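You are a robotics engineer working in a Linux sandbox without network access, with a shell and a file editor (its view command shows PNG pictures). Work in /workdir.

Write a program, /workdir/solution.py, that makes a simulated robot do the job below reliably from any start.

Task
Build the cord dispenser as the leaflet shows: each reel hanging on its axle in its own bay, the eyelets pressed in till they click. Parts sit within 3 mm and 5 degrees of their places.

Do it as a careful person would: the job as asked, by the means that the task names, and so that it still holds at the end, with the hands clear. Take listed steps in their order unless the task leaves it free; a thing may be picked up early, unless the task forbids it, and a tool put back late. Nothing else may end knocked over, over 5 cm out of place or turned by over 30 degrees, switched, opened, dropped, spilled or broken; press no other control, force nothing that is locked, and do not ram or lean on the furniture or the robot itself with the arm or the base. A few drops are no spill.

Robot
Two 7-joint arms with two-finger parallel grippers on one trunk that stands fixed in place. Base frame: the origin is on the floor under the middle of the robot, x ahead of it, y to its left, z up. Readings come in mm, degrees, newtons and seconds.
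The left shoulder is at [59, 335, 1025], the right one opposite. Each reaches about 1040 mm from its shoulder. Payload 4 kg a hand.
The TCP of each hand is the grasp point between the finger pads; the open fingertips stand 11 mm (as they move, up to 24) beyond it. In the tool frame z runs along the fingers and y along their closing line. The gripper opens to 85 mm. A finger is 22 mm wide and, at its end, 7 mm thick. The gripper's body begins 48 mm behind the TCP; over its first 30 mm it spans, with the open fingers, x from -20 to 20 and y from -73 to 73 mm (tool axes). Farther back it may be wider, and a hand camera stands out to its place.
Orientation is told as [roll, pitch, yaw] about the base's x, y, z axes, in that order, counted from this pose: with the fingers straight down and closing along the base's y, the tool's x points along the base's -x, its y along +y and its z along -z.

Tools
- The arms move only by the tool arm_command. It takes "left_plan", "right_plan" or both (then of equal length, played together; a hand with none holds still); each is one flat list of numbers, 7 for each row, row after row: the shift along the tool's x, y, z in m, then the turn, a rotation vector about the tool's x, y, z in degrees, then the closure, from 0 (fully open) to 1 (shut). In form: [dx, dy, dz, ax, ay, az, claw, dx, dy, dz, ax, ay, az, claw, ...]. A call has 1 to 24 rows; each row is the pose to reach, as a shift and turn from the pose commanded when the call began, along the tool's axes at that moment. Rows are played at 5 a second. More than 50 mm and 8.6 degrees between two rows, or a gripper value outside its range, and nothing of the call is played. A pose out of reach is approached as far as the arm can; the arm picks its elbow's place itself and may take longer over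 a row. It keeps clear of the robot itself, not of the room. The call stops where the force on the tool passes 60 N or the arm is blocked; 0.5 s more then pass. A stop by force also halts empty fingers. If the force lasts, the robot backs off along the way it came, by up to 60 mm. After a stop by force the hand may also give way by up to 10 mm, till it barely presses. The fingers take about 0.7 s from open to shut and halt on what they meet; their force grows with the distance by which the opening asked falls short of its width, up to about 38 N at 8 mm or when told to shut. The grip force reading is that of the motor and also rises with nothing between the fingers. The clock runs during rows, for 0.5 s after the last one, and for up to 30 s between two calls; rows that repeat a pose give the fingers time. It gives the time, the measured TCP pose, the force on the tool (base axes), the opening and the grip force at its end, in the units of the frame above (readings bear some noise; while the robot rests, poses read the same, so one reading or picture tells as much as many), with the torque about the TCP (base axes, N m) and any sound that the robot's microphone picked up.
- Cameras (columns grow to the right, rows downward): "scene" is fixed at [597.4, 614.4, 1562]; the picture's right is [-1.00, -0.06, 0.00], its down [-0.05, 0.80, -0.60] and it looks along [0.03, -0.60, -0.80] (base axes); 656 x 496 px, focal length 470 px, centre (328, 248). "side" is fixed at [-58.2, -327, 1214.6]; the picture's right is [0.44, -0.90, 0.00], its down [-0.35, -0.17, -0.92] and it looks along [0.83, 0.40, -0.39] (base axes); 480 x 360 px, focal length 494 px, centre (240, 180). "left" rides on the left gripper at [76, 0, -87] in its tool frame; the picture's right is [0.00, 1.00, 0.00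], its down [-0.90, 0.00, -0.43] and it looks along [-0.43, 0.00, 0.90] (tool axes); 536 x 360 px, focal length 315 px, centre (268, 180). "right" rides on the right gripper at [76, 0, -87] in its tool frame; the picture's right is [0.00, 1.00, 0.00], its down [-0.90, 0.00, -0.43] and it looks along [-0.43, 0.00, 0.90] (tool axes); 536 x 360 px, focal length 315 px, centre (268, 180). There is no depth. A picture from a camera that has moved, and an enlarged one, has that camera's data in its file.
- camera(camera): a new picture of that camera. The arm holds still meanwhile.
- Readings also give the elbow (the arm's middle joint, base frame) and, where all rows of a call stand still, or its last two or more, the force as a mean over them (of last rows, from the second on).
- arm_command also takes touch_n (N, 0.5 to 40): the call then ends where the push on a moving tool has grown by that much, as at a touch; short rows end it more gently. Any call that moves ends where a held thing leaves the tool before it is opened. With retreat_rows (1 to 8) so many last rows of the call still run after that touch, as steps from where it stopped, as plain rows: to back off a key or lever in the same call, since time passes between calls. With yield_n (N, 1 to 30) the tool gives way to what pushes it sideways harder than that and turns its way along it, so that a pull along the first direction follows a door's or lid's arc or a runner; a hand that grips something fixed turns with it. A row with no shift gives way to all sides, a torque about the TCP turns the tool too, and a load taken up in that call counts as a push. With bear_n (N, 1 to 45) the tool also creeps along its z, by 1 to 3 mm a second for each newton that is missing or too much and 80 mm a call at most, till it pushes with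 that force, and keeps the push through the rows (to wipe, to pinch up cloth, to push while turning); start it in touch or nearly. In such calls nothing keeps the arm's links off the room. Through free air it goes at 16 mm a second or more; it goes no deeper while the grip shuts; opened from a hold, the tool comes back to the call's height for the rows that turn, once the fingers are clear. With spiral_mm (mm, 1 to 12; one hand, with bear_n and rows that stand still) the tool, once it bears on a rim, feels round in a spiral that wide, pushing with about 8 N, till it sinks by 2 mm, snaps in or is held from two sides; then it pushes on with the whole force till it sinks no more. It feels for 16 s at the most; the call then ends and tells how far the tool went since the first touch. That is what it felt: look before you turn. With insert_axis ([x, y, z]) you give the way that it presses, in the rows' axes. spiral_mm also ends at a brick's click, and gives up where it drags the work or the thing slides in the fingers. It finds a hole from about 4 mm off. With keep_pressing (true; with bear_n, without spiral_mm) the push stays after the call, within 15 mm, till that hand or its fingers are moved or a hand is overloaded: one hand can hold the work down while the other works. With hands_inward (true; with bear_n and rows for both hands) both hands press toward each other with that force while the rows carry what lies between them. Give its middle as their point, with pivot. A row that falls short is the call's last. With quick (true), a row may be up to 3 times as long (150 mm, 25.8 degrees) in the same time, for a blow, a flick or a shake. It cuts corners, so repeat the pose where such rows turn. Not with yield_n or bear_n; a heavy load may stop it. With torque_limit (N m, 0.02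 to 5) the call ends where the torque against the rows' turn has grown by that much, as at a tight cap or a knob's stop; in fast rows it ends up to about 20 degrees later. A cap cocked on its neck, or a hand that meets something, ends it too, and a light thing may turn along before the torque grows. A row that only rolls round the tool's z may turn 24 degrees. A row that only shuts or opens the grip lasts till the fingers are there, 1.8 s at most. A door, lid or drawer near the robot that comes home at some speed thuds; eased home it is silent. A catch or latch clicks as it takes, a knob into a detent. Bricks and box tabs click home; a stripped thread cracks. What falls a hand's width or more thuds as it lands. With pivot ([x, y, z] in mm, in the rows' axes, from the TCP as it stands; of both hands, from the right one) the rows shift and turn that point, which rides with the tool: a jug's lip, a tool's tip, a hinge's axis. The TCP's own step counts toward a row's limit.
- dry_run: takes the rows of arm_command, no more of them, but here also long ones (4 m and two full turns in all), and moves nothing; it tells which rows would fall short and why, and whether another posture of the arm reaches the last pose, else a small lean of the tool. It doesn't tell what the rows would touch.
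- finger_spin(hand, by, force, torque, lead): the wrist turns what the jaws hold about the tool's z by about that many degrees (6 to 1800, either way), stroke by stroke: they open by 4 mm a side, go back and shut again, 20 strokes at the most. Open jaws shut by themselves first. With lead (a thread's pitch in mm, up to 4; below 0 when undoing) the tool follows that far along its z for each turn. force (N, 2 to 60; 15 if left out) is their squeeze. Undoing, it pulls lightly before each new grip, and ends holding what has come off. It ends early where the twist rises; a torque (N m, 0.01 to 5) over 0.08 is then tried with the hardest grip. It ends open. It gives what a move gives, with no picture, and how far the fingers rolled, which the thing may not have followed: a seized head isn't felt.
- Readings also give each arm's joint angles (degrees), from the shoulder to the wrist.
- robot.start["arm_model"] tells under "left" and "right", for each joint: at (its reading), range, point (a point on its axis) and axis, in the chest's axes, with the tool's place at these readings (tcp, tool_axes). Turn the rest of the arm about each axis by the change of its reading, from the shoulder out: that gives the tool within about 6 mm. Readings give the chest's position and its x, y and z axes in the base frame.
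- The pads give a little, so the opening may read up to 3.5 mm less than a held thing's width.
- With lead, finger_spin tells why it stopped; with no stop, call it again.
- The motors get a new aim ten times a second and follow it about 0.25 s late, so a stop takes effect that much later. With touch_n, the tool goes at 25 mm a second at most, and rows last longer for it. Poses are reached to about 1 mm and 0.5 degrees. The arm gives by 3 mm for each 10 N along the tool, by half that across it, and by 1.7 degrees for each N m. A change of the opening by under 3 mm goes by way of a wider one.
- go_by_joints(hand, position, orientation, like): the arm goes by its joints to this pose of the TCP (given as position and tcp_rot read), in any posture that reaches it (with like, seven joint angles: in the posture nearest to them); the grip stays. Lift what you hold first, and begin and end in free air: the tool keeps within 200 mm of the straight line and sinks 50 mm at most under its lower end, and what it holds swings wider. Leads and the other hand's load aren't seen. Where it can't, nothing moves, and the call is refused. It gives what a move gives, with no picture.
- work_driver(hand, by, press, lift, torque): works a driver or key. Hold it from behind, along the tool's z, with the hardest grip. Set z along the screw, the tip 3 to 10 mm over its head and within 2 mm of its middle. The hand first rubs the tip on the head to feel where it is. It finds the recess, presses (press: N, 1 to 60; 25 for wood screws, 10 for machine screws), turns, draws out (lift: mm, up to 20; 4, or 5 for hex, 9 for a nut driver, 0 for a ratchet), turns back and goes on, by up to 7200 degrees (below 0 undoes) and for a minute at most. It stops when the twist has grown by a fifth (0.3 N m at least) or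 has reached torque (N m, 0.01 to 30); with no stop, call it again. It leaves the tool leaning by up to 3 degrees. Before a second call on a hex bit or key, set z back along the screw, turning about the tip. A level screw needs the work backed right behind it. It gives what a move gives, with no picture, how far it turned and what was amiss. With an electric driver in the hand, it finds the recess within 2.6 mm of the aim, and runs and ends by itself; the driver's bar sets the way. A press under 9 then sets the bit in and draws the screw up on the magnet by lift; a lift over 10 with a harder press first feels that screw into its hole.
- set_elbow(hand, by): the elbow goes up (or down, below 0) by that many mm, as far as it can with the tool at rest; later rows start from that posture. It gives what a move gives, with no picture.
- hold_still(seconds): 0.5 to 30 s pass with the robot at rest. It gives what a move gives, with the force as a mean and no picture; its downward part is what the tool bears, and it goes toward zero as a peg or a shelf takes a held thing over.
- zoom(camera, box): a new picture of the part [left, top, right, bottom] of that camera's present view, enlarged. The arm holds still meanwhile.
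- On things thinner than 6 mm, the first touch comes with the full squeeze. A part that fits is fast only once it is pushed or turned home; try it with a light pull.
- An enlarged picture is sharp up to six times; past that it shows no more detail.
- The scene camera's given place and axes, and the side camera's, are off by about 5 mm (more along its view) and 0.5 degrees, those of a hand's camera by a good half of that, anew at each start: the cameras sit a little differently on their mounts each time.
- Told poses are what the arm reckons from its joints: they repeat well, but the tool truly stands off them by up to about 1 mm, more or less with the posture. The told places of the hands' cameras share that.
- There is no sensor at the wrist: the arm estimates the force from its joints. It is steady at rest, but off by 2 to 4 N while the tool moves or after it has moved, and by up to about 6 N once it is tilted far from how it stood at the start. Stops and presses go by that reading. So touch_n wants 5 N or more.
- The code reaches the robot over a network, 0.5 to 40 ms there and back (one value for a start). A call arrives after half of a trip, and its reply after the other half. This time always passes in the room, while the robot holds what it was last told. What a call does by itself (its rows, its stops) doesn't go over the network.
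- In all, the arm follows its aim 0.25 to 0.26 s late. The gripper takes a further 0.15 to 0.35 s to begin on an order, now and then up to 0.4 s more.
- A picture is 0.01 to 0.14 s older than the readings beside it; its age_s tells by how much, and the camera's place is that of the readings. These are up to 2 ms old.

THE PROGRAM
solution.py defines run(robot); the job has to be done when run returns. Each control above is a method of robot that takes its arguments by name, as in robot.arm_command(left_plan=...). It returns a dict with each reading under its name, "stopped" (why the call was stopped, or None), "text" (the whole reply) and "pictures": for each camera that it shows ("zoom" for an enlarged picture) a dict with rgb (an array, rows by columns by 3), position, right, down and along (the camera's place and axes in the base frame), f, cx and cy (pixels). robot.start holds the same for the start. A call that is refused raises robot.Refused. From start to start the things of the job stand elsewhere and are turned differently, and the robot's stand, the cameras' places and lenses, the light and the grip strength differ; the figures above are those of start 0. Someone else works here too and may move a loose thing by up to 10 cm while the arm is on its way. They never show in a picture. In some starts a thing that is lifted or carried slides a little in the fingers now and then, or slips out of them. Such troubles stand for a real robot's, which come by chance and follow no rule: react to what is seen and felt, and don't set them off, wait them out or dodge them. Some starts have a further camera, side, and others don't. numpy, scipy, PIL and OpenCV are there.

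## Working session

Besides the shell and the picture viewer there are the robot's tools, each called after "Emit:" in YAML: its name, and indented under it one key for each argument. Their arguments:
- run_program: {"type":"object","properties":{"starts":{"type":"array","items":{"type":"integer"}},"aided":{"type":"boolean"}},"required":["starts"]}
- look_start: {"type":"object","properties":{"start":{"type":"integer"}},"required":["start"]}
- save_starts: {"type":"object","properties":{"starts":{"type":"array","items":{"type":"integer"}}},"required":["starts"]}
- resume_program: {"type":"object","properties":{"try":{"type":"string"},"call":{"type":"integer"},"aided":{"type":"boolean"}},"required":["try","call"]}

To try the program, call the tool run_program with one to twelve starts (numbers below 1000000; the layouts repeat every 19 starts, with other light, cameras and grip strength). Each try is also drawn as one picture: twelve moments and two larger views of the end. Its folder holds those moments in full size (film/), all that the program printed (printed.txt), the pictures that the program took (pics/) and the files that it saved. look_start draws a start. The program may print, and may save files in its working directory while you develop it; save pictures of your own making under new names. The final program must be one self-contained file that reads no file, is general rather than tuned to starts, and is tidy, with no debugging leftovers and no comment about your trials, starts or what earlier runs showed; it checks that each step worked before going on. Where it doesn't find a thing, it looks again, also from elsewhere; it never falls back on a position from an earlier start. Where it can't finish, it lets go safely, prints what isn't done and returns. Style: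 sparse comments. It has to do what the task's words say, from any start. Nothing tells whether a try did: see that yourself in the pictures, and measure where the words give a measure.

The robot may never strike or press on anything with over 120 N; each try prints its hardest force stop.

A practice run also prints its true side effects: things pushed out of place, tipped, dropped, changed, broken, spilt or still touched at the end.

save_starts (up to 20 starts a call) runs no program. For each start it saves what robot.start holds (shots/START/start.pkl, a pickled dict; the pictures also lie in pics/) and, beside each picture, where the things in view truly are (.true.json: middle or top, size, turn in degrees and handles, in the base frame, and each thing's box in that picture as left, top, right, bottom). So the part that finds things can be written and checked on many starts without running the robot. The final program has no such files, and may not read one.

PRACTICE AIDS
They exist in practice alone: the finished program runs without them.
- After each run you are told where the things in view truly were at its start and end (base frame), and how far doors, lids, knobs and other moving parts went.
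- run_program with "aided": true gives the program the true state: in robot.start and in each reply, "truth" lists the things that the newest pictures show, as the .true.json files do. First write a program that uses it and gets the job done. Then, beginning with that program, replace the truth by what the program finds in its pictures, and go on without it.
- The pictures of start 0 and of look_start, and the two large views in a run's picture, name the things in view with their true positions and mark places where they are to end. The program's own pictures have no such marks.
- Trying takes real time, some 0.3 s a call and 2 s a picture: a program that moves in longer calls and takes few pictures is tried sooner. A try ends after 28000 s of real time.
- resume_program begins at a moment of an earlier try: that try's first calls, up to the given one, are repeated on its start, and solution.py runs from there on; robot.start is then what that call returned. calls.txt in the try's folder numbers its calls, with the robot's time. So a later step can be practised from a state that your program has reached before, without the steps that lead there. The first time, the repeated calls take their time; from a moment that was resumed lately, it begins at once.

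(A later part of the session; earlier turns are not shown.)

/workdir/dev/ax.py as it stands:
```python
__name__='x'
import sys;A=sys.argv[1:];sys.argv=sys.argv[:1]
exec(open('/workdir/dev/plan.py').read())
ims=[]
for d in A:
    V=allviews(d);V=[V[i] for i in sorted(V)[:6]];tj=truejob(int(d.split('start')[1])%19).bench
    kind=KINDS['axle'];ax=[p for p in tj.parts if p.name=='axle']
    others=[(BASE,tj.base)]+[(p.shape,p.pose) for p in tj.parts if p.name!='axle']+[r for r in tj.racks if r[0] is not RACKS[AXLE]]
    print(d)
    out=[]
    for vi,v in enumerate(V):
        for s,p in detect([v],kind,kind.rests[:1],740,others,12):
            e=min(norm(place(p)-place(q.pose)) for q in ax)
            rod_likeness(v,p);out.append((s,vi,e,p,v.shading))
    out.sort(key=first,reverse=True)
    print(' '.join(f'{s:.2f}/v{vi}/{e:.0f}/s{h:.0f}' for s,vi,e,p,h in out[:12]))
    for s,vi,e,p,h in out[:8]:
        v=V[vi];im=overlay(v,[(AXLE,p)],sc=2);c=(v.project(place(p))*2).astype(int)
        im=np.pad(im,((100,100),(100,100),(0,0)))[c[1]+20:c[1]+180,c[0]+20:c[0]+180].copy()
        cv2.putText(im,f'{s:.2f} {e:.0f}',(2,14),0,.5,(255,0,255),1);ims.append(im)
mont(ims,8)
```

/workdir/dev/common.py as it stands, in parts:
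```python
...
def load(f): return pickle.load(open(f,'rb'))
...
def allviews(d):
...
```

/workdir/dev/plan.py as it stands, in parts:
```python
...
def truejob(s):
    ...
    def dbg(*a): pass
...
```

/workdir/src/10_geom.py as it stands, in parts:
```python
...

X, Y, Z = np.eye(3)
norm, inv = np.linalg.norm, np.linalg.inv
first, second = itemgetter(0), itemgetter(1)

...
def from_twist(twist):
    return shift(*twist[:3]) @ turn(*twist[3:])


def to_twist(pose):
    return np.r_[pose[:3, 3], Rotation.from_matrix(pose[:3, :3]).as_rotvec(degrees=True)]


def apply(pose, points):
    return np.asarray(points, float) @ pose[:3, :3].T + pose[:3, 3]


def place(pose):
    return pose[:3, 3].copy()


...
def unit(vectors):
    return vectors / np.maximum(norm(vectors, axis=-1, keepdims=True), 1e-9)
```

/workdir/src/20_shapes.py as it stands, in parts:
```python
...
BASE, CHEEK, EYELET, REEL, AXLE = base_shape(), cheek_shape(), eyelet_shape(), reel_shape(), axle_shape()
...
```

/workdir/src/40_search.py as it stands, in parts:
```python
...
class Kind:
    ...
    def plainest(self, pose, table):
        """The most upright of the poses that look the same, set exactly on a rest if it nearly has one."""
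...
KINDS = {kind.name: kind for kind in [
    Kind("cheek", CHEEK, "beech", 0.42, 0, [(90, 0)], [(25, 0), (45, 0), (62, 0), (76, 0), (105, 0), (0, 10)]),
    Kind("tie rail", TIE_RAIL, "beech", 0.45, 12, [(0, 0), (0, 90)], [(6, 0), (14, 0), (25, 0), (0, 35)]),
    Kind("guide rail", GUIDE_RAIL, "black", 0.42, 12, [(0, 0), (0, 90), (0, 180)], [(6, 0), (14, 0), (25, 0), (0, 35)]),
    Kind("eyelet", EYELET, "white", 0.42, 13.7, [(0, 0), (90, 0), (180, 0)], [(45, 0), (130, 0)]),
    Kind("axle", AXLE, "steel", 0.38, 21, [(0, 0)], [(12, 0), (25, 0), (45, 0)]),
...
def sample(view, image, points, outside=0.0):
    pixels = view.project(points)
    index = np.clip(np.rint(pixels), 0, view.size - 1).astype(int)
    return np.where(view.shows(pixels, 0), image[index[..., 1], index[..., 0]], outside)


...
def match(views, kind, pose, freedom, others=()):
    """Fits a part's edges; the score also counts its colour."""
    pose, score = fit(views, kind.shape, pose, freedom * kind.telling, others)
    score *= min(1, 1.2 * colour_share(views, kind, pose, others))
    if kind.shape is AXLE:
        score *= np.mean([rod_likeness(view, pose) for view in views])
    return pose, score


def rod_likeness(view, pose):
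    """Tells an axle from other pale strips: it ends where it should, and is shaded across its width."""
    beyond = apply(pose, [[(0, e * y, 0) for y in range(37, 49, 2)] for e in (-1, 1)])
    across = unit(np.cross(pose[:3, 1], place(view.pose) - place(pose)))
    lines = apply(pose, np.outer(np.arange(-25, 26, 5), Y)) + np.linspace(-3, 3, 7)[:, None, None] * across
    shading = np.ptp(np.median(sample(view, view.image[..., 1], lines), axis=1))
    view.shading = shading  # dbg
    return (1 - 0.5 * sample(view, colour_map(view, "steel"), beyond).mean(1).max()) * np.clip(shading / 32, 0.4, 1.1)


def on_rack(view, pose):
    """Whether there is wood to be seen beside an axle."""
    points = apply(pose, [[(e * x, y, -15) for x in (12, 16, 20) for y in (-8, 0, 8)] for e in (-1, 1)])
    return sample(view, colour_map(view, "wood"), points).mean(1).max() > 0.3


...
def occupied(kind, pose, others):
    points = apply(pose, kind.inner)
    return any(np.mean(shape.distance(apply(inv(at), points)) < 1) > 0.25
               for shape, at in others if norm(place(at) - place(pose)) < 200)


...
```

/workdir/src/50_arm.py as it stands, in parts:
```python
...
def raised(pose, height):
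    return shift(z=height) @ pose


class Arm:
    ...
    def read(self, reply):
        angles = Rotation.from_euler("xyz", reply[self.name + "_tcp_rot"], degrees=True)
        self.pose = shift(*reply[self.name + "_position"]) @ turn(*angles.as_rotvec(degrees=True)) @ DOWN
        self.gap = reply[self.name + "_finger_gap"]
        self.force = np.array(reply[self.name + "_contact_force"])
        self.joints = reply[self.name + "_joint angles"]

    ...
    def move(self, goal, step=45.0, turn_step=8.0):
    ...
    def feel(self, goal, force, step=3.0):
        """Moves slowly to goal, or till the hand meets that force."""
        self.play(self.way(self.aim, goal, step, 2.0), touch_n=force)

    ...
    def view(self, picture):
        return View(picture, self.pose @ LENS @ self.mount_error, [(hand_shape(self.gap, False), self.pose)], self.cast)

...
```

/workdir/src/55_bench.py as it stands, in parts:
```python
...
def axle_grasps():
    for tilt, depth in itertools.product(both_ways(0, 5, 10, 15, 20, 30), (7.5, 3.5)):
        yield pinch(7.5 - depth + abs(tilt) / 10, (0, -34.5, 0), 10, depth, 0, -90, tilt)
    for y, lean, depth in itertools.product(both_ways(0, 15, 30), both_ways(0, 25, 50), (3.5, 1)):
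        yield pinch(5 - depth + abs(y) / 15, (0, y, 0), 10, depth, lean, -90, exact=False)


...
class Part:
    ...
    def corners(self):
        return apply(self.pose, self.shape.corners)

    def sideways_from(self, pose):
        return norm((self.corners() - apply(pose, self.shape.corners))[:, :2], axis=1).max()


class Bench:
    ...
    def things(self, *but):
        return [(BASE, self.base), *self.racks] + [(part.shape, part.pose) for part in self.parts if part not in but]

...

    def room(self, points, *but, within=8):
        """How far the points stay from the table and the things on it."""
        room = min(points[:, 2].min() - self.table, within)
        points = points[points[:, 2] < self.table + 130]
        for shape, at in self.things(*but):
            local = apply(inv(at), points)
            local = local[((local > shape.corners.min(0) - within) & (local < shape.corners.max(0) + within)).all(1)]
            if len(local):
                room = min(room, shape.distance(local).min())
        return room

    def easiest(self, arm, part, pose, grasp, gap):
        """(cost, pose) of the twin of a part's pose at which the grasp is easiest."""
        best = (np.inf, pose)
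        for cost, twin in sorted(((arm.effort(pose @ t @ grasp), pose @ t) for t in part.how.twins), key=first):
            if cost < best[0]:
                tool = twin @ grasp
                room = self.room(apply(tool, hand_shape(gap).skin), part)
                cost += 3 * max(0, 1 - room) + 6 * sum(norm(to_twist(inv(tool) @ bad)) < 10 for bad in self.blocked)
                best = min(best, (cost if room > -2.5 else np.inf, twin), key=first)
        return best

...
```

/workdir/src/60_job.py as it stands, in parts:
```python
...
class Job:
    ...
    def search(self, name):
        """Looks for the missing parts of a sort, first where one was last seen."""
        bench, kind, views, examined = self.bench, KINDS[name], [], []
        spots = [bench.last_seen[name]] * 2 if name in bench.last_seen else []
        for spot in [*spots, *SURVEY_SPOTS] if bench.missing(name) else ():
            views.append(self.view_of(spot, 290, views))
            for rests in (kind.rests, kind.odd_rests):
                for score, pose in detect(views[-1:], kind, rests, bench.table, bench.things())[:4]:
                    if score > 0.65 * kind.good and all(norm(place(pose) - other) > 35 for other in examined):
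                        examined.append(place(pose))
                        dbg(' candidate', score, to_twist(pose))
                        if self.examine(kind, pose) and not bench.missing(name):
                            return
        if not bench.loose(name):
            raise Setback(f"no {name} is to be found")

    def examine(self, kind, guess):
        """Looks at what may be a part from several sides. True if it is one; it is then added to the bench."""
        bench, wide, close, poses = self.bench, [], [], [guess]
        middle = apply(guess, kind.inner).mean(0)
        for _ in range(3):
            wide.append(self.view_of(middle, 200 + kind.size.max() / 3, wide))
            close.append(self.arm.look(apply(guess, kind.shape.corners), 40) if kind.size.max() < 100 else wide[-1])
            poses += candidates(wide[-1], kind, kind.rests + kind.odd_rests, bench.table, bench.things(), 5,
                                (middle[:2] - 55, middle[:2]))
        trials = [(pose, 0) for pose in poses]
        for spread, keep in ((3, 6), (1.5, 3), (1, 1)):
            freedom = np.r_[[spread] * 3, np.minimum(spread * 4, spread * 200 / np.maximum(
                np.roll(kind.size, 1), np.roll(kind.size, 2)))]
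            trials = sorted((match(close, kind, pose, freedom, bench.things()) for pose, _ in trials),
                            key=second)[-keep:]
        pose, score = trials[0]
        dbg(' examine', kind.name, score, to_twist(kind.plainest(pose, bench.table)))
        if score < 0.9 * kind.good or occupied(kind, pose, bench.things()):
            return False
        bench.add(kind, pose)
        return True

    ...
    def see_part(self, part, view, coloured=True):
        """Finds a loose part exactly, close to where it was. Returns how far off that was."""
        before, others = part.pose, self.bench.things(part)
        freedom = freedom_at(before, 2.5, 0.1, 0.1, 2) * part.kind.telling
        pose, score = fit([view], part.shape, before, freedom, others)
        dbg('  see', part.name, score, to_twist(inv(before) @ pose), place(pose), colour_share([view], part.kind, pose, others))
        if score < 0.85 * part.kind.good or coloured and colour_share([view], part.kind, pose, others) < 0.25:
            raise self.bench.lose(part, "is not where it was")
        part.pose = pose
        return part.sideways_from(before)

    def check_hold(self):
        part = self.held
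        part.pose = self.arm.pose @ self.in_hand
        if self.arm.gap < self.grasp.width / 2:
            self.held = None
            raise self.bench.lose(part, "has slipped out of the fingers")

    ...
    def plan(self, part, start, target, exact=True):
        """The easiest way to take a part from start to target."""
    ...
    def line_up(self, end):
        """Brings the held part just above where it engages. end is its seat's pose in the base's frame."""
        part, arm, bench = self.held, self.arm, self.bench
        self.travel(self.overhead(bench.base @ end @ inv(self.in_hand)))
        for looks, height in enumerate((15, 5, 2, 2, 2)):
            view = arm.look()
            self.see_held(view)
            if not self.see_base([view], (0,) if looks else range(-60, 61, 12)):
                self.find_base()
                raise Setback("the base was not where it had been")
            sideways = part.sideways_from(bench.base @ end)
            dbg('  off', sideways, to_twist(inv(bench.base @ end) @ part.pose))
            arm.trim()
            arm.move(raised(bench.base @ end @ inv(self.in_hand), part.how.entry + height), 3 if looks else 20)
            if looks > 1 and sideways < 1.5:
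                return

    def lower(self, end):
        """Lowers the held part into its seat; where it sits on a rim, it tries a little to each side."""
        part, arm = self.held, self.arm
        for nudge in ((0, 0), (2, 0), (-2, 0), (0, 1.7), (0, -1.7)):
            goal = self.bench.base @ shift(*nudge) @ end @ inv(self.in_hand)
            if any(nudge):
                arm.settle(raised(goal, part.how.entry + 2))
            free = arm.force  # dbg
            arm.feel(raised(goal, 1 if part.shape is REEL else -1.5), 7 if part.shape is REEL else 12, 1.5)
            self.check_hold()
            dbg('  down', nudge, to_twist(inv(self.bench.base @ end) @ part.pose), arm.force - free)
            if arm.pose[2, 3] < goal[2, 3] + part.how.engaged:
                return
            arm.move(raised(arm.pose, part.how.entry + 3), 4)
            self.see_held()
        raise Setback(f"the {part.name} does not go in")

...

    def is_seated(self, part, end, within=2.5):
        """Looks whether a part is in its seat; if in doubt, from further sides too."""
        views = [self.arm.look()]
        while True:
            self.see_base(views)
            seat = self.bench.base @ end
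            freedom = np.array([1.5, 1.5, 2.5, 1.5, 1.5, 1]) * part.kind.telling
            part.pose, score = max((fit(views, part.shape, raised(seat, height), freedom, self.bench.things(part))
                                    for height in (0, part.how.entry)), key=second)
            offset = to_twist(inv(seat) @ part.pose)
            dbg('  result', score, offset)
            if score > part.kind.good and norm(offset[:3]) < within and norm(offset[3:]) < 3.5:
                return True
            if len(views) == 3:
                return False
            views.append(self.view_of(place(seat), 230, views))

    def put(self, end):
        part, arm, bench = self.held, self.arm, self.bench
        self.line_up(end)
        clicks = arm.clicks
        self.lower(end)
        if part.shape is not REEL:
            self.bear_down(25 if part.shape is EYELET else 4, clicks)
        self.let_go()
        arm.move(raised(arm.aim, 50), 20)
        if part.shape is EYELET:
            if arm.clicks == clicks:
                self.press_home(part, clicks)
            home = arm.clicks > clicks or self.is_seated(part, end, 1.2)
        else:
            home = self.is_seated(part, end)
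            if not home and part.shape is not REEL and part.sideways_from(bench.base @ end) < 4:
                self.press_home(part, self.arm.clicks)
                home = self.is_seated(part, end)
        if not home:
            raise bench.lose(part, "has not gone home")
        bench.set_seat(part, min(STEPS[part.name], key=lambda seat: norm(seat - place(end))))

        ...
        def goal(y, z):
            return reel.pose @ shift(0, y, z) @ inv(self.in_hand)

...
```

```bash
cd /workdir && python3 - <<'E'
p='src/40_search.py';s=open(p).read()
old=s[s.index('def rod_likeness'):s.index('def on_rack')]
new='''def rod_likeness(view, pose):
    """Tells an axle from other pale strips: it is shaded across its width, and that ends where it should."""
    across = np.linspace(-3, 3, 7)[:, None, None] * unit(np.cross(pose[:3, 1], place(view.pose) - place(pose)))
    lines = np.array([np.median(sample(view, view.image[..., 1], apply(pose, np.outer(ys, Y)) + across), axis=1)
                      for ys in (range(-25, 26, 5), range(-44, -35, 2), range(36, 45, 2))])
    inside, *beyond = lines - lines.mean(1, keepdims=True)
    goes_on = np.clip(max(beyond @ inside) / (inside @ inside + 1), 0, 1)
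    return (1 - 0.6 * goes_on) * np.clip(np.ptp(inside) / 32, 0.4, 1.1)


'''
s=s.replace(old,new)
s=s.replace("pose, freedom * kind.telling, others)\n    score *= min","pose, freedom * kind.telling, others, finest=0.5)\n    score *= min")
open(p,'w').write(s)
p='src/55_bench.py';s=open(p).read()
s=s.replace("(0, -34.5, 0)","(0, -35.4, 0)")
s=s.replace('''    def easiest(self''','''    def bears(self, kind, pose):
        """Whether a part can stay at a pose: as it lies by itself, or against another thing."""
        return (any(abs(pose[2, 3] - self.table - rest[2, 3]) < 5 and norm(pose[2, :3] - rest[2, :3]) < 0.15
                    for rest in kind.rests) or self.room(apply(pose, kind.shape.skin), floor=False) < 7)

    def easiest(self''')
s=s.replace('''    def room(self, points, *but, within=8):
        """How far the points stay from the table and the things on it."""
        room = min(points[:, 2].min() - self.table, within)
''','''    def room(self, points, *but, within=8, floor=True):
        """How far the points stay from the table and the things on it."""
        room = min(points[:, 2].min() - self.table, within) if floor else within
''')
s=s.replace("norm(pose[2, :3] - rest[2, :3]) < 0.15","norm(abs(pose[2, :3]) - abs(rest[2, :3])) < 0.15")
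open(p,'w').write(s)
p='src/60_job.py';s=open(p).read()
s=s.replace('''                    if score > 0.65 * kind.good and all(norm(place(pose) - other) > 35 for other in examined):
''','''                    fresh = all(norm(place(pose) - other) > 35 for other in examined)
                    if score > 0.65 * kind.good and fresh and bench.bears(kind, pose):
''')
s=s.replace('''        pose, score = trials[0]
        dbg(' examine', kind.name, score, to_twist(kind.plainest(pose, bench.table)))
        if score < 0.9 * kind.good or occupied(kind, pose, bench.things()):''','''        pose, score = kind.plainest(trials[0][0], bench.table), trials[0][1]
        dbg(' examine', kind.name, score, to_twist(pose), bench.bears(kind, pose))
        if score < 0.9 * kind.good or occupied(kind, pose, bench.things()) or not bench.bears(kind, pose):''')
s=s.replace('''        for nudge in ((0, 0), (2, 0), (-2, 0), (0, 1.7), (0, -1.7)):''','''        for nudge in ((0, 0), (-2, 0), (2, 0), (0, 1.7), (0, -1.7)):''')
old=s[s.index("            free = arm.force  # dbg\n"):s.index("            arm.move(raised(arm.pose, part.how.entry + 3), 4)")]
new='''            for _ in range(2):
                free = arm.force  # dbg
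                arm.feel(raised(goal, 1 if part.shape is REEL else -1.5), 7 if part.shape is REEL else 10, 1.5)
                self.check_hold()
                dbg('  down', nudge, to_twist(inv(self.bench.base @ end) @ part.pose), arm.force - free)
                if arm.pose[2, 3] < goal[2, 3] + part.how.engaged:
                    return
'''
s=s.replace(old,new)
s=s.replace("def is_seated(self, part, end, within=2.5)","def is_seated(self, part, end, within=3.0)")
s=s.replace('''            offset = to_twist(inv(seat) @ part.pose)
            dbg('  result', score, offset)
            if score > part.kind.good and norm(offset[:3]) < within and norm(offset[3:]) < 3.5:''','''            dbg('  result', score, to_twist(inv(seat) @ part.pose), part.way_to(seat))
            if score > part.kind.good and part.way_to(seat) < within:''')
s=s.replace("self.is_seated(part, end, 1.2)","self.is_seated(part, end, 1.4)")
s=s.replace("part.sideways_from(before)","part.way_to(before, LEVEL)").replace("part.sideways_from(bench.base @ end)","part.way_to(bench.base @ end, LEVEL)")
open(p,'w').write(s)
p='src/55_bench.py';s=open(p).read()
s=s.replace('''    def sideways_from(self, pose):
        return norm((self.corners() - apply(pose, self.shape.corners))[:, :2], axis=1).max()
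''','''    def way_to(self, pose, axes=(1, 1, 1)):
        """The longest way that any corner has to that pose."""
        return norm((self.corners() - apply(pose, self.shape.corners)) * axes, axis=1).max()
''')
open(p,'w').write(s)
p='src/10_geom.py';s=open(p).read()
s=s.replace("X, Y, Z = np.eye(3)\n","X, Y, Z = np.eye(3)\nLEVEL = X + Y\n")
open(p,'w').write(s)
E
cat > dev/t1.py <<'E'
__name__='x'
import sys;A=sys.argv[1:];sys.argv=sys.argv[:1]
exec(open('/workdir/dev/plan.py').read())
V=allviews('012_start4');kind=KINDS['axle'];job=truejob(4)
for l in open('runs/012_start4/dbg.txt'):
    m=re.match(r'\[(\d+)\] +(candidate|examine axle) \S+ \[(.*?)\]',l)
    if not m: continue
    if m.group(2)=='candidate': g=from_twist(np.array(m.group(3).split(),float));continue
    e=int(m.group(1));vs=iter([V[i] for i in sorted(V) if i<=e][-6:])
    job.bench.parts=[p for p in job.bench.parts if p.name!='axle']
    job.view_of=lambda *a:next(vs);job.arm.look=lambda *a:next(vs)
    job.examine(kind,g)
E
sed -i 's/rod_likeness(v,p);out.append((s,vi,e,p,v.shading))/out.append((s,vi,e,p,0))/;s,/s{h:.0f},,;s/out\[:12\]/out[:9]/' dev/ax.py
python3 dev/ax.py 009_start4 009_start7 009_start8 010_start13 > /tmp/a.txt & python3 dev/t1.py | tr -s ' '; wait; cat /tmp/a.txt
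```

```text
Traceback (most recent call last):
  File "/workdir/dev/ax.py", line 3, in <module>
    exec(open('/workdir/dev/plan.py').read())
    ~~~~^^^^^^^^^^^^^^^^^^^^^^^^^^^^^^^^^^^^^
  File "<string>", line 2, in <module>
  File "<string>", line 1, in <module>
  File "<string>", line 3, in <module>
  File "<string>", line 2, in <module>
  File "<string>", line 1, in <module>
  File "<string>", line 3, in <module>
  File "<string>", line 2, in <module>
  File "<string>", line 1, in <module>
  File "<string>", line 3, in <module>
  File "<string>", line 2, in <module>
  File "<string>", line 1, in <module>
  File "<string>", line 3, in <module>
  File "<string>", line 2, in <module>
  File "<string>", line 1, in <module>
  File "<string>", line 3, in <module>
  File "<string>", line 2, in <module>
  File "<string>", line 1, in <module>
  File "<string>", line 3, in <module>
  File "<string>", line 2, in <module>
  File "<string>", line 1, in <module>
  File "<string>", line 3, in <module>
  File "<string>", line 2, in <module>
  File "<string>", line 1, in <module>
  File "<string>", line 3, in <module>
  File "<string>", line 2, in <module>
  File "<string>", line 1, in <module>
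  File "<string>", line 3, in <module>
  File "<string>", line 2, in <module>
  File "<string>", line 1, in <module>
  File "<string>", line 3, in <module>
  File "<string>", line 2, in <module>
  File "<string>", line 1, in <module>
  File "<string>", line 3, in <module>
  File "<string>", line 2, in <module>
  File "<string>", line 1, in <module>
  File "<string>", line 3, in <module>
  File "<string>", line 2, in <module>
  File "<string>", line 1, in <module>
  File "<string>", line 3, in <module>
  File "<string>", line 2, in <module>
  File "<string>", line 1, in <module>
  File "<string>", line 3, in <module>
  File "<string>", line 2, in <module>
  File "<string>", line 1, in <module>
  File "<string>", line 3, in <module>
  File "<string>", line 2, in <module>
  File "<string>", line 1, in <module>
  File "<string>", line 3, in <module>
  File "<string>", line 2, in <module>
  File "<string>", line 1, in <module>
  File "<string>", line 3, in <module>
  File "<string>", line 2, in <module>
  File "<string>", line 1, in <module>
  File "<string>", line 3, in <module>
  File "<string>", line 2, in <module>
  File "<string>", line 1, in <module>
  File "<string>", line 3, in <module>
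  File "<string>", line 2, in <module>
  File "<string>", line 1, in <module>
  File "<string>", line 3, in <module>
  File "<string>", line 2, in <module>
  File "<string>", line 1, in <module>
  File "<string>", line 3, in <module>
  File "<string>", line 2, in <module>
  File "<string>", line 1, in <module>
  File "<string>", line 3, in <module>
  File "<string>", line 2, in <module>
  File "<string>", line 1, in <module>
  File "<string>", line 3, in <module>
  File "<string>", line 2, in <module>
  File "<string>", line 1, in <module>
  File "<string>", line 3, in <module>
  File "<string>", line 2, in <module>
  File "<string>", line 1, in <module>
  File "<string>", line 3, in <module>
  File "<string>", line 2, in <module>
  File "<string>", line 1, in <module>
  File "<string>", line 3, in <module>
  File "<string>", line 2, in <module>
  File "<string>", line 1, in <module>
  File "<string>", line 3, in <module>
  File "<string>", line 2, in <module>
  File "<string>", line 1, in <module>
  File "<string>", line 3, in <module>
  File "<string>", line 2, in <module>
  File "<string>", line 1, in <module>
  File "<string>", line 3, in <module>
  File "<string>", line 2, in <module>
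  File "<string>", line 1, in <module>
  File "<string>", line 3, in <module>
  File "<string>", line 2, in <module>
  File "<string>", line 1, in <module>
  File "<string>", line 3, in <module>
  File "<string>", line 2, in <module>
  File "<string>", line 1, in <module>
  File "<string>", line 3, in <module>
  File "<string>", line 2, in <module>
  File "<string>", line 1, in <module>
  File "<string>", line 3, in <module>
  File "<string>", line 2, in <module>
  File "<string>", line 1, in <module>
  File "<string>", line 3, in <module>
  File "<string>", line 2, in <module>
  File "<string>", line 1, in <module>
  File "<string>", line 3, in <module>
  File "<string>", line 2, in <module>
  File "<string>", line 1, in <module>
  File "<string>", line 3, in <module>
  File "<string>", line 2, in <module>
  File "<string>", line 1, in <module>
  File "<string>", line 3, in <module>
  File "<string>", line 2, in <module>
  File "<string>", line 1, in <module>
  File "<string>", line 3, in <module>
  File "<string>", line 2, in <module>
  File "<string>", line 1, in <module>
  File "<string>", line 3, in <module>
  File "<string>", line 2, in <module>
  File "<string>", line 1, in <module>
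  File "<string>", line 3, in <module>
  File "<string>", line 2, in <module>
  File "<string>", line 1, in <module>
  File "<string>", line 3, in <module>
  File "<string>", line 2, in <module>
  File "<string>", line 1, in <module>
  File "<string>", line 3, in <module>
  File "<string>", line 2, in <module>
  File "<string>", line 1, in <module>
  File "<string>", line 3, in <module>
  File "<string>", line 2, in <module>
  File "<string>", line 1, in <module>
  File "<string>", line 3, in <module>
  File "<string>", line 2, in <module>
  File "<string>", line 1, in <module>
  File "<string>", line 3, in <module>
  File "<string>", line 2, in <module>
  File "<string>", line 1, in <module>
  File "<string>", line 3, in <module>
  File "<string>", line 2, in <module>
  File "<string>", line 1, in <module>
  File "<string>", line 3, in <module>
  File "<string>", line 2, in <module>
  File "<string>", line 1, in <module>
  File "<string>", line 3, in <module>
  File "<string>", line 2, in <module>
  File "<string>", line 1, in <module>
  File "<string>", line 3, in <module>
  File "<string>", line 2, in <module>
  File "<string>", line 1, in <module>
  File "<string>", line 3, in <module>
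  File "<string>", line 2, in <module>
  File "<string>", line 1, in <module>
  File "<string>", line 3, in <module>
  File "<string>", line 2, in <module>
  File "<string>", line 1, in <module>
  File "<string>", line 3, in <module>
  File "<string>", line 2, in <module>
  File "<string>", line 1, in <module>
  File "<string>", line 3, in <module>
  File "<string>", line 2, in <module>
  File "<string>", line 1, in <module>
  File "<string>", line 3, in <module>
  File "<string>", line 2, in <module>
  File "<string>", line 1, in <module>
  File "<string>", line 3, in <module>
  File "<string>", line 2, in <module>
  File "<string>", line 1, in <module>
  File "<string>", line 3, in <module>
  File "<string>", line 2, in <module>
  File "<string>", line 1, in <module>
  File "<string>", line 3, in <module>
  File "<string>", line 2, in <module>
  File "<string>", line 1, in <module>
  File "<string>", line 3, in <module>
  File "<string>", line 2, in <module>
  File "<string>", line 1, in <module>
  File "<string>", line 3, in <module>
  File "<string>", line 2, in <module>
  File "<string>", line 1, in <module>
  File "<string>", line 3, in <module>
  File "<string>", line 2, in <module>
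  File "<string>", line 1, in <module>
  File "<string>", line 3, in <module>
  File "<string>", line 2, in <module>
  File "<string>", line 1, in <module>
  File "<string>", line 3, in <module>
  File "<string>", line 2, in <module>
  File "<string>", line 1, in <module>
  File "<string>", line 3, in <module>
  File "<string>", line 2, in <module>
  File "<string>", line 1, in <module>
  File "<string>", line 3, in <module>
  File "<string>", line 2, in <module>
  File "<string>", line 1, in <module>
  File "<string>", line 3, in <module>
  File "<string>", line 2, in <module>
  File "<string>", line 1, in <module>
  File "<string>", line 3, in <module>
  File "<string>", line 2, in <module>
  File "<string>", line 1, in <module>
  File "<string>", line 3, in <module>
  File "<string>", line 2, in <module>
  File "<string>", line 1, in <module>
  File "<string>", line 3, in <module>
  File "<string>", line 2, in <module>
  File "<string>", line 1, in <module>
  File "<string>", line 3, in <module>
  File "<string>", line 2, in <module>
  File "<string>", line 1, in <module>
  File "<string>", line 3, in <module>
  File "<string>", line 2, in <module>
  File "<string>", line 1, in <module>
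  File "<string>", line 3, in <module>
  File "<string>", line 2, in <module>
  File "<string>", line 1, in <module>
  File "<string>", line 3, in <module>
  File "<string>", line 2, in <module>
  File "<string>", line 1, in <module>
  File "<string>", line 3, in <module>
  File "<string>", line 2, in <module>
  File "<string>", line 1, in <module>
  File "<string>", line 3, in <module>
  File "<string>", line 2, in <module>
  File "<string>", line 1, in <module>
  File "<string>", line 3, in <module>
  File "<string>", line 2, in <module>
  File "<string>", line 1, in <module>
  File "<string>", line 3, in <module>
  File "<string>", line 2, in <module>
  File "<string>", line 1, in <module>
  File "<string>", line 3, in <module>
  File "<string>", line 2, in <module>
  File "<string>", line 1, in <module>
  File "<string>", line 3, in <module>
  File "<string>", line 2, in <module>
  File "<string>", line 1, in <module>
  File "<string>", line 3, in <module>
  File "<string>", line 2, in <module>
  File "<string>", line 1, in <module>
  File "<string>", line 3, in <module>
  File "<string>", line 2, in <module>
  File "<string>", line 1, in <module>
  File "<string>", line 3, in <module>
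  File "<string>", line 2, in <module>
  File "<string>", line 1, in <module>
  File "<string>", line 3, in <module>
  File "<string>", line 2, in <module>
  File "<string>", line 1, in <module>
  File "<string>", line 3, in <module>
  File "<string>", line 2, in <module>
  File "<string>", line 1, in <module>
  File "<string>", line 3, in <module>
  File "<string>", line 2, in <module>
  File "<string>", line 1, in <module>
  File "<string>", line 3, in <module>
  File "<string>", line 2, in <module>
  File "<string>", line 1, in <module>
  File "<string>", line 3, in <module>
  File "<string>", line 2, in <module>
  File "<string>", line 1, in <module>
  File "<string>", line 3, in <module>
  File "<string>", line 2, in <module>
  File "<string>", line 1, in <module>
  File "<string>", line 3, in <module>
  File "<string>", line 2, in <module>
  File "<string>", line 1, in <module>
  File "<string>", line 3, in <module>
  File "<string>", line 2, in <module>
  File "<string>", line 1, in <module>
  File "<string>", line 3, in <module>
  File "<string>", line 2, in <module>
  File "<string>", line 1, in <module>
  File "<string>", line 3, in <module>
  File "<string>", line 2, in <module>
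  File "<string>", line 1, in <module>
  File "<string>", line 3, in <module>
  File "<string>", line 2, in <module>
  File "<string>", line 1, in <module>
  File "<string>", line 3, in <module>
  File "<string>", line 2, in <module>
  File "<string>", line 1, in <module>
  File "<string>", line 3, in <module>
  File "<string>", line 2, in <module>
  File "<string>", line 1, in <module>
  File "<string>", line 3, in <module>
  File "<string>", line 2, in <module>
  File "<string>", line 1, in <module>
  File "<string>", line 3, in <module>
  File "<string>", line 2, in <module>
  File "<string>", line 1, in <module>
  File "<string>", line 3, in <module>
  File "<string>", line 2, in <module>
  File "<string>", line 1, in <module>
  File "<string>", line 3, in <module>
  File "<string>", line 2, in <module>
  File "<string>", line 1, in <module>
  File "<string>", line 3, in <module>
  File "<string>", line 2, in <module>
  File "<string>", line 1, in <module>
  File "<string>", line 3, in <module>
  File "<string>", line 2, in <module>
  File "<string>", line 1, in <module>
  File "<string>", line 3, in <module>
  File "<string>", line 2, in <module>
  File "<string>", line 1, in <module>
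  File "<string>", line 3, in <module>
  File "<string>", line 2, in <module>
  File "<string>", line 1, in <module>
  File "<string>", line 3, in <module>
  File "<string>", line 2, in <module>
  File "<string>", line 1, in <module>
  File "<string>", line 3, in <module>
  File "<string>", line 2, in <module>
  File "<string>", line 1, in <module>
  File "<string>", line 3, in <module>
  File "<string>", line 2, in <module>
  File "<string>", line 1, in <module>
  File "<string>", line 3, in <module>
  File "<string>", line 2, in <module>
  File "<string>", line 1, in <module>
  File "<string>", line 3, in <module>
  File "<string>", line 2, in <module>
  File "<string>", line 1, in <module>
  File "<string>", line 3, in <module>
  File "<string>", line 2, in <module>
  File "<string>", line 1, in <module>
  File "<string>", line 3, in <module>
  File "<string>", line 2, in <module>
  File "<string>", line 1, in <module>
  File "<string>", line 3, in <module>
  File "<string>", line 2, in <module>
  File "<string>", line 1, in <module>
  File "<string>", line 3, in <module>
  File "<string>", line 2, in <module>
  File "<string>", line 1, in <module>
  File "<string>", line 3, in <module>
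  File "<string>", line 2, in <module>
  File "<string>", line 1, in <module>
  File "<string>", line 3, in <module>
  File "<string>", line 2, in <module>
  File "<string>", line 1, in <module>
  File "<string>", line 3, in <module>
  File "<string>", line 2, in <module>
  File "<string>", line 1, in <module>
  File "<string>", line 3, in <module>
  File "<string>", line 2, in <module>
  File "<string>", line 1, in <module>
  File "<string>", line 3, in <module>
  File "<string>", line 2, in <module>
  File "<string>", line 1, in <module>
  File "<string>", line 3, in <module>
  File "<string>", line 2, in <module>
  File "<string>", line 1, in <module>
  File "<string>", line 3, in <module>
  File "<string>", line 2, in <module>
  File "<string>", line 1, in <module>
  File "<string>", line 3, in <module>
  File "<string>", line 2, in <module>
  File "<string>", line 1, in <module>
  File "<string>", line 3, in <module>
  File "<string>", line 2, in <module>
  File "<string>", line 1, in <module>
  File "<string>", line 3, in <module>
  File "<string>", line 2, in <module>
  File "<string>", line 1, in <module>
  File "<string>", line 3, in <module>
  File "<string>", line 2, in <module>
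  File "<string>", line 1, in <module>
  File "<string>", line 3, in <module>
  File "<string>", line 2, in <module>
  File "<string>", line 1, in <module>
  File "<string>", line 3, in <module>
  File "<string>", line 2, in <module>
  File "<string>", line 1, in <module>
  File "<string>", line 3, in <module>
  File "<string>", line 2, in <module>
  File "<string>", line 1, in <module>
  File "<string>", line 3, in <module>
  File "<string>", line 2, in <module>
  File "<string>", line 1, in <module>
  File "<string>", line 3, in <module>
< truncated lines 386-1659 >
...File "<string>", line 1, in <module>
  File "<string>", line 3, in <module>
  File "<string>", line 2, in <module>
  File "<string>", line 1, in <module>
  File "<string>", line 3, in <module>
  File "<string>", line 2, in <module>
  File "<string>", line 1, in <module>
  File "<string>", line 3, in <module>
  File "<string>", line 2, in <module>
  File "<string>", line 1, in <module>
  File "<string>", line 3, in <module>
  File "<string>", line 2, in <module>
  File "<string>", line 1, in <module>
  File "<string>", line 3, in <module>
  File "<string>", line 2, in <module>
  File "<string>", line 1, in <module>
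  File "<string>", line 3, in <module>
  File "<string>", line 2, in <module>
  File "<string>", line 1, in <module>
  File "<string>", line 3, in <module>
  File "<string>", line 2, in <module>
  File "<string>", line 1, in <module>
  File "<string>", line 3, in <module>
  File "<string>", line 2, in <module>
  File "<string>", line 1, in <module>
  File "<string>", line 3, in <module>
  File "<string>", line 2, in <module>
  File "<string>", line 1, in <module>
  File "<string>", line 3, in <module>
  File "<string>", line 2, in <module>
  File "<string>", line 1, in <module>
  File "<string>", line 3, in <module>
  File "<string>", line 2, in <module>
  File "<string>", line 1, in <module>
  File "<string>", line 3, in <module>
  File "<string>", line 2, in <module>
  File "<string>", line 1, in <module>
  File "<string>", line 3, in <module>
  File "<string>", line 2, in <module>
  File "<string>", line 1, in <module>
  File "<string>", line 3, in <module>
  File "<string>", line 2, in <module>
  File "<string>", line 1, in <module>
  File "<string>", line 3, in <module>
  File "<string>", line 2, in <module>
  File "<string>", line 1, in <module>
  File "<string>", line 3, in <module>
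  File "<string>", line 2, in <module>
  File "<string>", line 1, in <module>
  File "<string>", line 3, in <module>
  File "<string>", line 2, in <module>
  File "<string>", line 1, in <module>
  File "<string>", line 3, in <module>
  File "<string>", line 2, in <module>
  File "<string>", line 1, in <module>
  File "<string>", line 3, in <module>
  File "<string>", line 2, in <module>
  File "<string>", line 1, in <module>
  File "<string>", line 3, in <module>
  File "<string>", line 2, in <module>
  File "<string>", line 1, in <module>
  File "<string>", line 3, in <module>
  File "<string>", line 2, in <module>
  File "<string>", line 1, in <module>
  File "<string>", line 3, in <module>
  File "<string>", line 2, in <module>
  File "<string>", line 1, in <module>
  File "<string>", line 3, in <module>
  File "<string>", line 2, in <module>
  File "<string>", line 1, in <module>
  File "<string>", line 3, in <module>
  File "<string>", line 2, in <module>
  File "<string>", line 1, in <module>
  File "<string>", line 3, in <module>
  File "<string>", line 2, in <module>
  File "<string>", line 1, in <module>
  File "<string>", line 3, in <module>
  File "<string>", line 2, in <module>
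  File "<string>", line 1, in <module>
  File "<string>", line 3, in <module>
  File "<string>", line 2, in <module>
  File "<string>", line 1, in <module>
  File "<string>", line 3, in <module>
  File "<string>", line 2, in <module>
  File "<string>", line 1, in <module>
  File "<string>", line 3, in <module>
  File "<string>", line 2, in <module>
  File "<string>", line 1, in <module>
  File "<string>", line 3, in <module>
  File "<string>", line 2, in <module>
  File "<string>", line 1, in <module>
  File "<string>", line 3, in <module>
  File "<string>", line 2, in <module>
  File "<string>", line 1, in <module>
  File "<string>", line 3, in <module>
  File "<string>", line 2, in <module>
  File "<string>", line 1, in <module>
  File "<string>", line 3, in <module>
  File "<string>", line 2, in <module>
  File "<string>", line 1, in <module>
  File "<string>", line 3, in <module>
  File "<string>", line 2, in <module>
  File "<string>", line 1, in <module>
  File "<string>", line 3, in <module>
  File "<string>", line 2, in <module>
  File "<string>", line 1, in <module>
  File "<string>", line 3, in <module>
  File "<string>", line 2, in <module>
  File "<string>", line 1, in <module>
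  File "<string>", line 3, in <module>
  File "<string>", line 2, in <module>
  File "<string>", line 1, in <module>
  File "<string>", line 3, in <module>
  File "<string>", line 2, in <module>
  File "<string>", line 1, in <module>
  File "<string>", line 3, in <module>
  File "<string>", line 2, in <module>
  File "<string>", line 1, in <module>
  File "<string>", line 3, in <module>
  File "<string>", line 2, in <module>
  File "<string>", line 1, in <module>
  File "<string>", line 3, in <module>
  File "<string>", line 2, in <module>
  File "<string>", line 1, in <module>
  File "<string>", line 3, in <module>
  File "<string>", line 2, in <module>
  File "<string>", line 1, in <module>
  File "<string>", line 3, in <module>
  File "<string>", line 2, in <module>
  File "<string>", line 1, in <module>
  File "<string>", line 3, in <module>
  File "<string>", line 2, in <module>
  File "<string>", line 1, in <module>
  File "<string>", line 3, in <module>
  File "<string>", line 2, in <module>
  File "<string>", line 1, in <module>
  File "<string>", line 3, in <module>
  File "<string>", line 2, in <module>
  File "<string>", line 1, in <module>
  File "<string>", line 3, in <module>
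  File "<string>", line 2, in <module>
  File "<string>", line 1, in <module>
  File "<string>", line 3, in <module>
  File "<string>", line 2, in <module>
  File "<string>", line 1, in <module>
  File "<string>", line 3, in <module>
  File "<string>", line 2, in <module>
  File "<string>", line 1, in <module>
  File "<string>", line 3, in <module>
  File "<string>", line 2, in <module>
  File "<string>", line 1, in <module>
  File "<string>", line 3, in <module>
  File "<string>", line 2, in <module>
  File "<string>", line 1, in <module>
  File "<string>", line 3, in <module>
  File "<string>", line 2, in <module>
  File "<string>", line 1, in <module>
  File "<string>", line 3, in <module>
  File "<string>", line 2, in <module>
  File "<string>", line 1, in <module>
  File "<string>", line 3, in <module>
  File "<string>", line 2, in <module>
  File "<string>", line 1, in <module>
  File "<string>", line 3, in <module>
  File "<string>", line 2, in <module>
  File "<string>", line 1, in <module>
  File "<string>", line 3, in <module>
  File "<string>", line 2, in <module>
  File "<string>", line 1, in <module>
  File "<string>", line 3, in <module>
  File "<string>", line 2, in <module>
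  File "<string>", line 1, in <module>
  File "<string>", line 3, in <module>
  File "<string>", line 2, in <module>
  File "<string>", line 1, in <module>
  File "<string>", line 3, in <module>
  File "<string>", line 2, in <module>
  File "<string>", line 1, in <module>
  File "<string>", line 3, in <module>
  File "<string>", line 2, in <module>
  File "<string>", line 1, in <module>
  File "<string>", line 3, in <module>
  File "<string>", line 2, in <module>
  File "<string>", line 1, in <module>
  File "<string>", line 3, in <module>
  File "<string>", line 2, in <module>
  File "<string>", line 1, in <module>
  File "<string>", line 3, in <module>
  File "<string>", line 2, in <module>
  File "<string>", line 1, in <module>
  File "<string>", line 3, in <module>
  File "<string>", line 2, in <module>
  File "<string>", line 1, in <module>
  File "<string>", line 3, in <module>
  File "<string>", line 2, in <module>
  File "<string>", line 1, in <module>
  File "<string>", line 3, in <module>
  File "<string>", line 2, in <module>
  File "<string>", line 1, in <module>
  File "<string>", line 3, in <module>
  File "<string>", line 2, in <module>
  File "<string>", line 1, in <module>
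  File "<string>", line 3, in <module>
  File "<string>", line 2, in <module>
  File "<string>", line 1, in <module>
  File "<string>", line 3, in <module>
  File "<string>", line 2, in <module>
  File "<string>", line 1, in <module>
  File "<string>", line 3, in <module>
  File "<string>", line 2, in <module>
  File "<string>", line 1, in <module>
  File "<string>", line 3, in <module>
  File "<string>", line 2, in <module>
  File "<string>", line 1, in <module>
  File "<string>", line 3, in <module>
  File "<string>", line 2, in <module>
  File "<string>", line 1, in <module>
  File "<string>", line 3, in <module>
  File "<string>", line 2, in <module>
  File "<string>", line 1, in <module>
  File "<string>", line 3, in <module>
  File "<string>", line 2, in <module>
  File "<string>", line 1, in <module>
  File "<string>", line 3, in <module>
  File "<string>", line 2, in <module>
  File "<string>", line 1, in <module>
  File "<string>", line 3, in <module>
  File "<string>", line 2, in <module>
  File "<string>", line 1, in <module>
  File "<string>", line 3, in <module>
  File "<string>", line 2, in <module>
  File "<string>", line 1, in <module>
  File "<string>", line 3, in <module>
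  File "<string>", line 2, in <module>
  File "<string>", line 1, in <module>
  File "<string>", line 3, in <module>
  File "<string>", line 2, in <module>
  File "<string>", line 1, in <module>
  File "<string>", line 3, in <module>
  File "<string>", line 2, in <module>
  File "<string>", line 1, in <module>
  File "<string>", line 3, in <module>
  File "<string>", line 2, in <module>
  File "<string>", line 1, in <module>
  File "<string>", line 3, in <module>
  File "<string>", line 2, in <module>
  File "<string>", line 1, in <module>
  File "<string>", line 3, in <module>
  File "<string>", line 2, in <module>
  File "<string>", line 1, in <module>
  File "<string>", line 3, in <module>
  File "<string>", line 2, in <module>
  File "<string>", line 1, in <module>
  File "<string>", line 3, in <module>
  File "<string>", line 2, in <module>
  File "<string>", line 1, in <module>
  File "<string>", line 3, in <module>
  File "<string>", line 2, in <module>
  File "<string>", line 1, in <module>
  File "<string>", line 3, in <module>
  File "<string>", line 2, in <module>
  File "<string>", line 1, in <module>
  File "<string>", line 3, in <module>
  File "<string>", line 2, in <module>
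  File "<string>", line 1, in <module>
  File "<string>", line 3, in <module>
  File "<string>", line 2, in <module>
  File "<string>", line 1, in <module>
  File "<string>", line 3, in <module>
  File "<string>", line 2, in <module>
  File "<string>", line 1, in <module>
  File "<string>", line 3, in <module>
  File "<string>", line 2, in <module>
  File "<string>", line 1, in <module>
  File "<string>", line 3, in <module>
  File "<string>", line 2, in <module>
  File "<string>", line 1, in <module>
  File "<string>", line 3, in <module>
  File "<string>", line 2, in <module>
  File "<string>", line 1, in <module>
  File "<string>", line 3, in <module>
  File "<string>", line 2, in <module>
  File "<string>", line 1, in <module>
  File "<string>", line 3, in <module>
  File "<string>", line 2, in <module>
  File "<string>", line 1, in <module>
  File "<string>", line 3, in <module>
  File "<string>", line 2, in <module>
  File "<string>", line 1, in <module>
  File "<string>", line 3, in <module>
  File "<string>", line 2, in <module>
  File "<string>", line 1, in <module>
  File "<string>", line 3, in <module>
  File "<string>", line 2, in <module>
  File "<string>", line 1, in <module>
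  File "<string>", line 3, in <module>
  File "<string>", line 2, in <module>
  File "<string>", line 1, in <module>
  File "<string>", line 3, in <module>
  File "<string>", line 2, in <module>
  File "<string>", line 1, in <module>
  File "<string>", line 3, in <module>
  File "<string>", line 2, in <module>
  File "<string>", line 1, in <module>
  File "<string>", line 3, in <module>
  File "<string>", line 2, in <module>
  File "<string>", line 1, in <module>
  File "<string>", line 3, in <module>
  File "<string>", line 2, in <module>
  File "<string>", line 1, in <module>
  File "<string>", line 3, in <module>
  File "<string>", line 2, in <module>
  File "<string>", line 1, in <module>
  File "<string>", line 3, in <module>
  File "<string>", line 2, in <module>
  File "<string>", line 1, in <module>
  File "<string>", line 3, in <module>
  File "<string>", line 2, in <module>
  File "<string>", line 1, in <module>
  File "<string>", line 3, in <module>
  File "<string>", line 2, in <module>
  File "<string>", line 1, in <module>
  File "<string>", line 3, in <module>
  File "<string>", line 2, in <module>
  File "<string>", line 1, in <module>
  File "<string>", line 3, in <module>
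  File "<string>", line 2, in <module>
  File "<string>", line 1, in <module>
  File "<string>", line 3, in <module>
  File "<string>", line 2, in <module>
  File "<string>", line 1, in <module>
  File "<string>", line 3, in <module>
  File "<string>", line 2, in <module>
  File "<string>", line 1, in <module>
  File "<string>", line 3, in <module>
  File "<string>", line 2, in <module>
  File "<string>", line 1, in <module>
  File "<string>", line 3, in <module>
  File "<string>", line 2, in <module>
  File "<string>", line 1, in <module>
  File "<string>", line 3, in <module>
  File "<string>", line 2, in <module>
  File "<string>", line 1, in <module>
  File "<string>", line 3, in <module>
  File "<string>", line 2, in <module>
  File "<string>", line 1, in <module>
  File "<string>", line 3, in <module>
  File "<string>", line 2, in <module>
  File "<string>", line 1, in <module>
  File "<string>", line 3, in <module>
  File "<string>", line 2, in <module>
  File "<string>", line 1, in <module>
  File "<string>", line 3, in <module>
  File "/workdir/src/20_shapes.py", line 219, in <module>
    BASE, CHEEK, EYELET, REEL, AXLE = base_shape(), cheek_shape(), eyelet_shape(), reel_shape(), axle_shape()
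                                      ~~~~~~~~~~^^
  File "/workdir/src/20_shapes.py", line 110, in base_shape
    shape.box((-69, 69), (-129, 129), (0, 18.5))
    ~~~~~~~~~^^^^^^^^^^^^^^^^^^^^^^^^^^^^^^^^^^^
  File "/workdir/src/20_shapes.py", line 41, in box
    self.solid(list(itertools.product(xs, ys, zs)))
    ~~~~~~~~~~^^^^^^^^^^^^^^^^^^^^^^^^^^^^^^^^^^^^^
  File "/workdir/src/20_shapes.py", line 38, in solid
    self.solids.append(np.unique(ConvexHull(corners).equations.round(5), axis=0))
                       ~~~~~~~~~^^^^^^^^^^^^^^^^^^^^^^^^^^^^^^^^^^^^^^^^^^^^^^^^
    ar = np.moveaxis(ar, axis, 0)
    source = normalize_axis_tuple(source, a.ndim, 'source')
RecursionError: maximum recursion depth exceeded
```

```bash
cd /workdir && mv dev/t1.py dev/exam.py; grep -l "def tpose" dev/*.py; python3 - <<'E' 2>&1 | tail -5
import json,glob
t=json.load(open(glob.glob('/workdir/shots/4/pics/*scene.true.json')[0]));t=t if isinstance(t,list) else t['things'];print(t[0])
E
```

```text
dev/c2.py
{'name': 'dispenser base', 'centre': [732.0, 47.0, 750.0], 'size': [260.0, 140.0, 20.0], 'yaw': -89.0, 'tilt': 0, 'foot_top_z': [740.0, 760.0], 'box': [230, 205, 344, 326]}
```

```bash
cd /workdir && head -3 dev/c2.py; sed -i "1s,.*,exec(open('/workdir/dev/common.py').read())," dev/c2.py
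python3 dev/ax.py 009_start4 009_start7 009_start8 010_start13 2>&1 | tail -8 > /tmp/a.txt & python3 dev/exam.py 2>&1 | tail -20 | tr -s ' '; wait; cat /tmp/a.txt
```

```text
exec(open('dev/common.py').read());exec(open('dev/t1.py').read())
def tpose(t):
    n=t['name'];c=np.array(t['centre'])
 examine axle 0.52 [ 753.48 -247.63 744.92 0. -0. -3.82] True
 examine axle 0.17 [918.07 84.5 759.31 1.82 13.5 164.09] False
 examine axle 0.51 [ 754.69 -247.98 741.49 0. 0. 176.17] True
 examine axle 0.16 [915.48 55.15 762.53 11.04 62.56 148.55] False
 examine axle 0.25 [859.66 28.71 764.76 61.32 -1.96 -3.31] False
 examine axle 0.49 [ 755.27 -247.86 744.92 -0. 0. -3.58] True
 examine axle 0.04 [ 780.13 -425.47 762.88 17.75 54.98 135.11] False
 examine axle 0.28 [861.25 45.97 759.52 11.77 72.88 146. ] False
 examine axle 0.34 [853.16 -15.14 757.52 43.85 -1.3 -3.23] False
 examine axle 0.53 [ 755.22 -247.94 744.92 0. -0. -3.78] True
 examine axle 0.31 [856.12 0.2 754.89 41.76 -2.17 -5.7 ] False
 examine axle 0.51 [ 753.96 -248.12 742.23 -0. 0. -5.15] True
 examine axle 0.29 [862.63 47.32 758.38 4.79 57.82 160.95] False
 examine axle 0.15 [976.54 71.66 768.26 29.35 5.91 22.27] False
 examine axle 0.08 [933.89 80.19 738.56 -0.17 -13.34 178.05] False
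 examine axle 0.54 [ 755.15 -247.9 744.92 0. -0. -3.78] True
 examine axle 0.56 [ 753.97 -247.75 744.92 -0. -0. 177.17] True
 examine axle 0.6 [ 753.21 -247.75 744.92 -0. -0. 176.3 ] True
009_start4
0.74/v0/1 0.74/v1/1 0.68/v0/1 0.63/v0/2 0.52/v5/397 0.49/v0/28 0.48/v1/0 0.41/v5/401 0.40/v0/27
009_start7
0.76/v0/3 0.71/v0/2 0.70/v0/2 0.63/v1/1 0.58/v1/1 0.33/v4/537 0.15/v1/218 0.12/v1/243 0.09/v3/240
009_start8
0.91/v0/3 0.75/v0/1 0.75/v1/1 0.71/v1/1 0.64/v0/3 0.30/v0/19 0.24/v0/22 0.23/v3/9 0.21/v0/27
010_start13
0.78/v0/2 0.57/v0/1 0.56/v1/1 0.55/v0/1 0.52/v1/0 0.17/v0/237 0.14/v2/317 0.12/v0/262 0.09/v4/545
```

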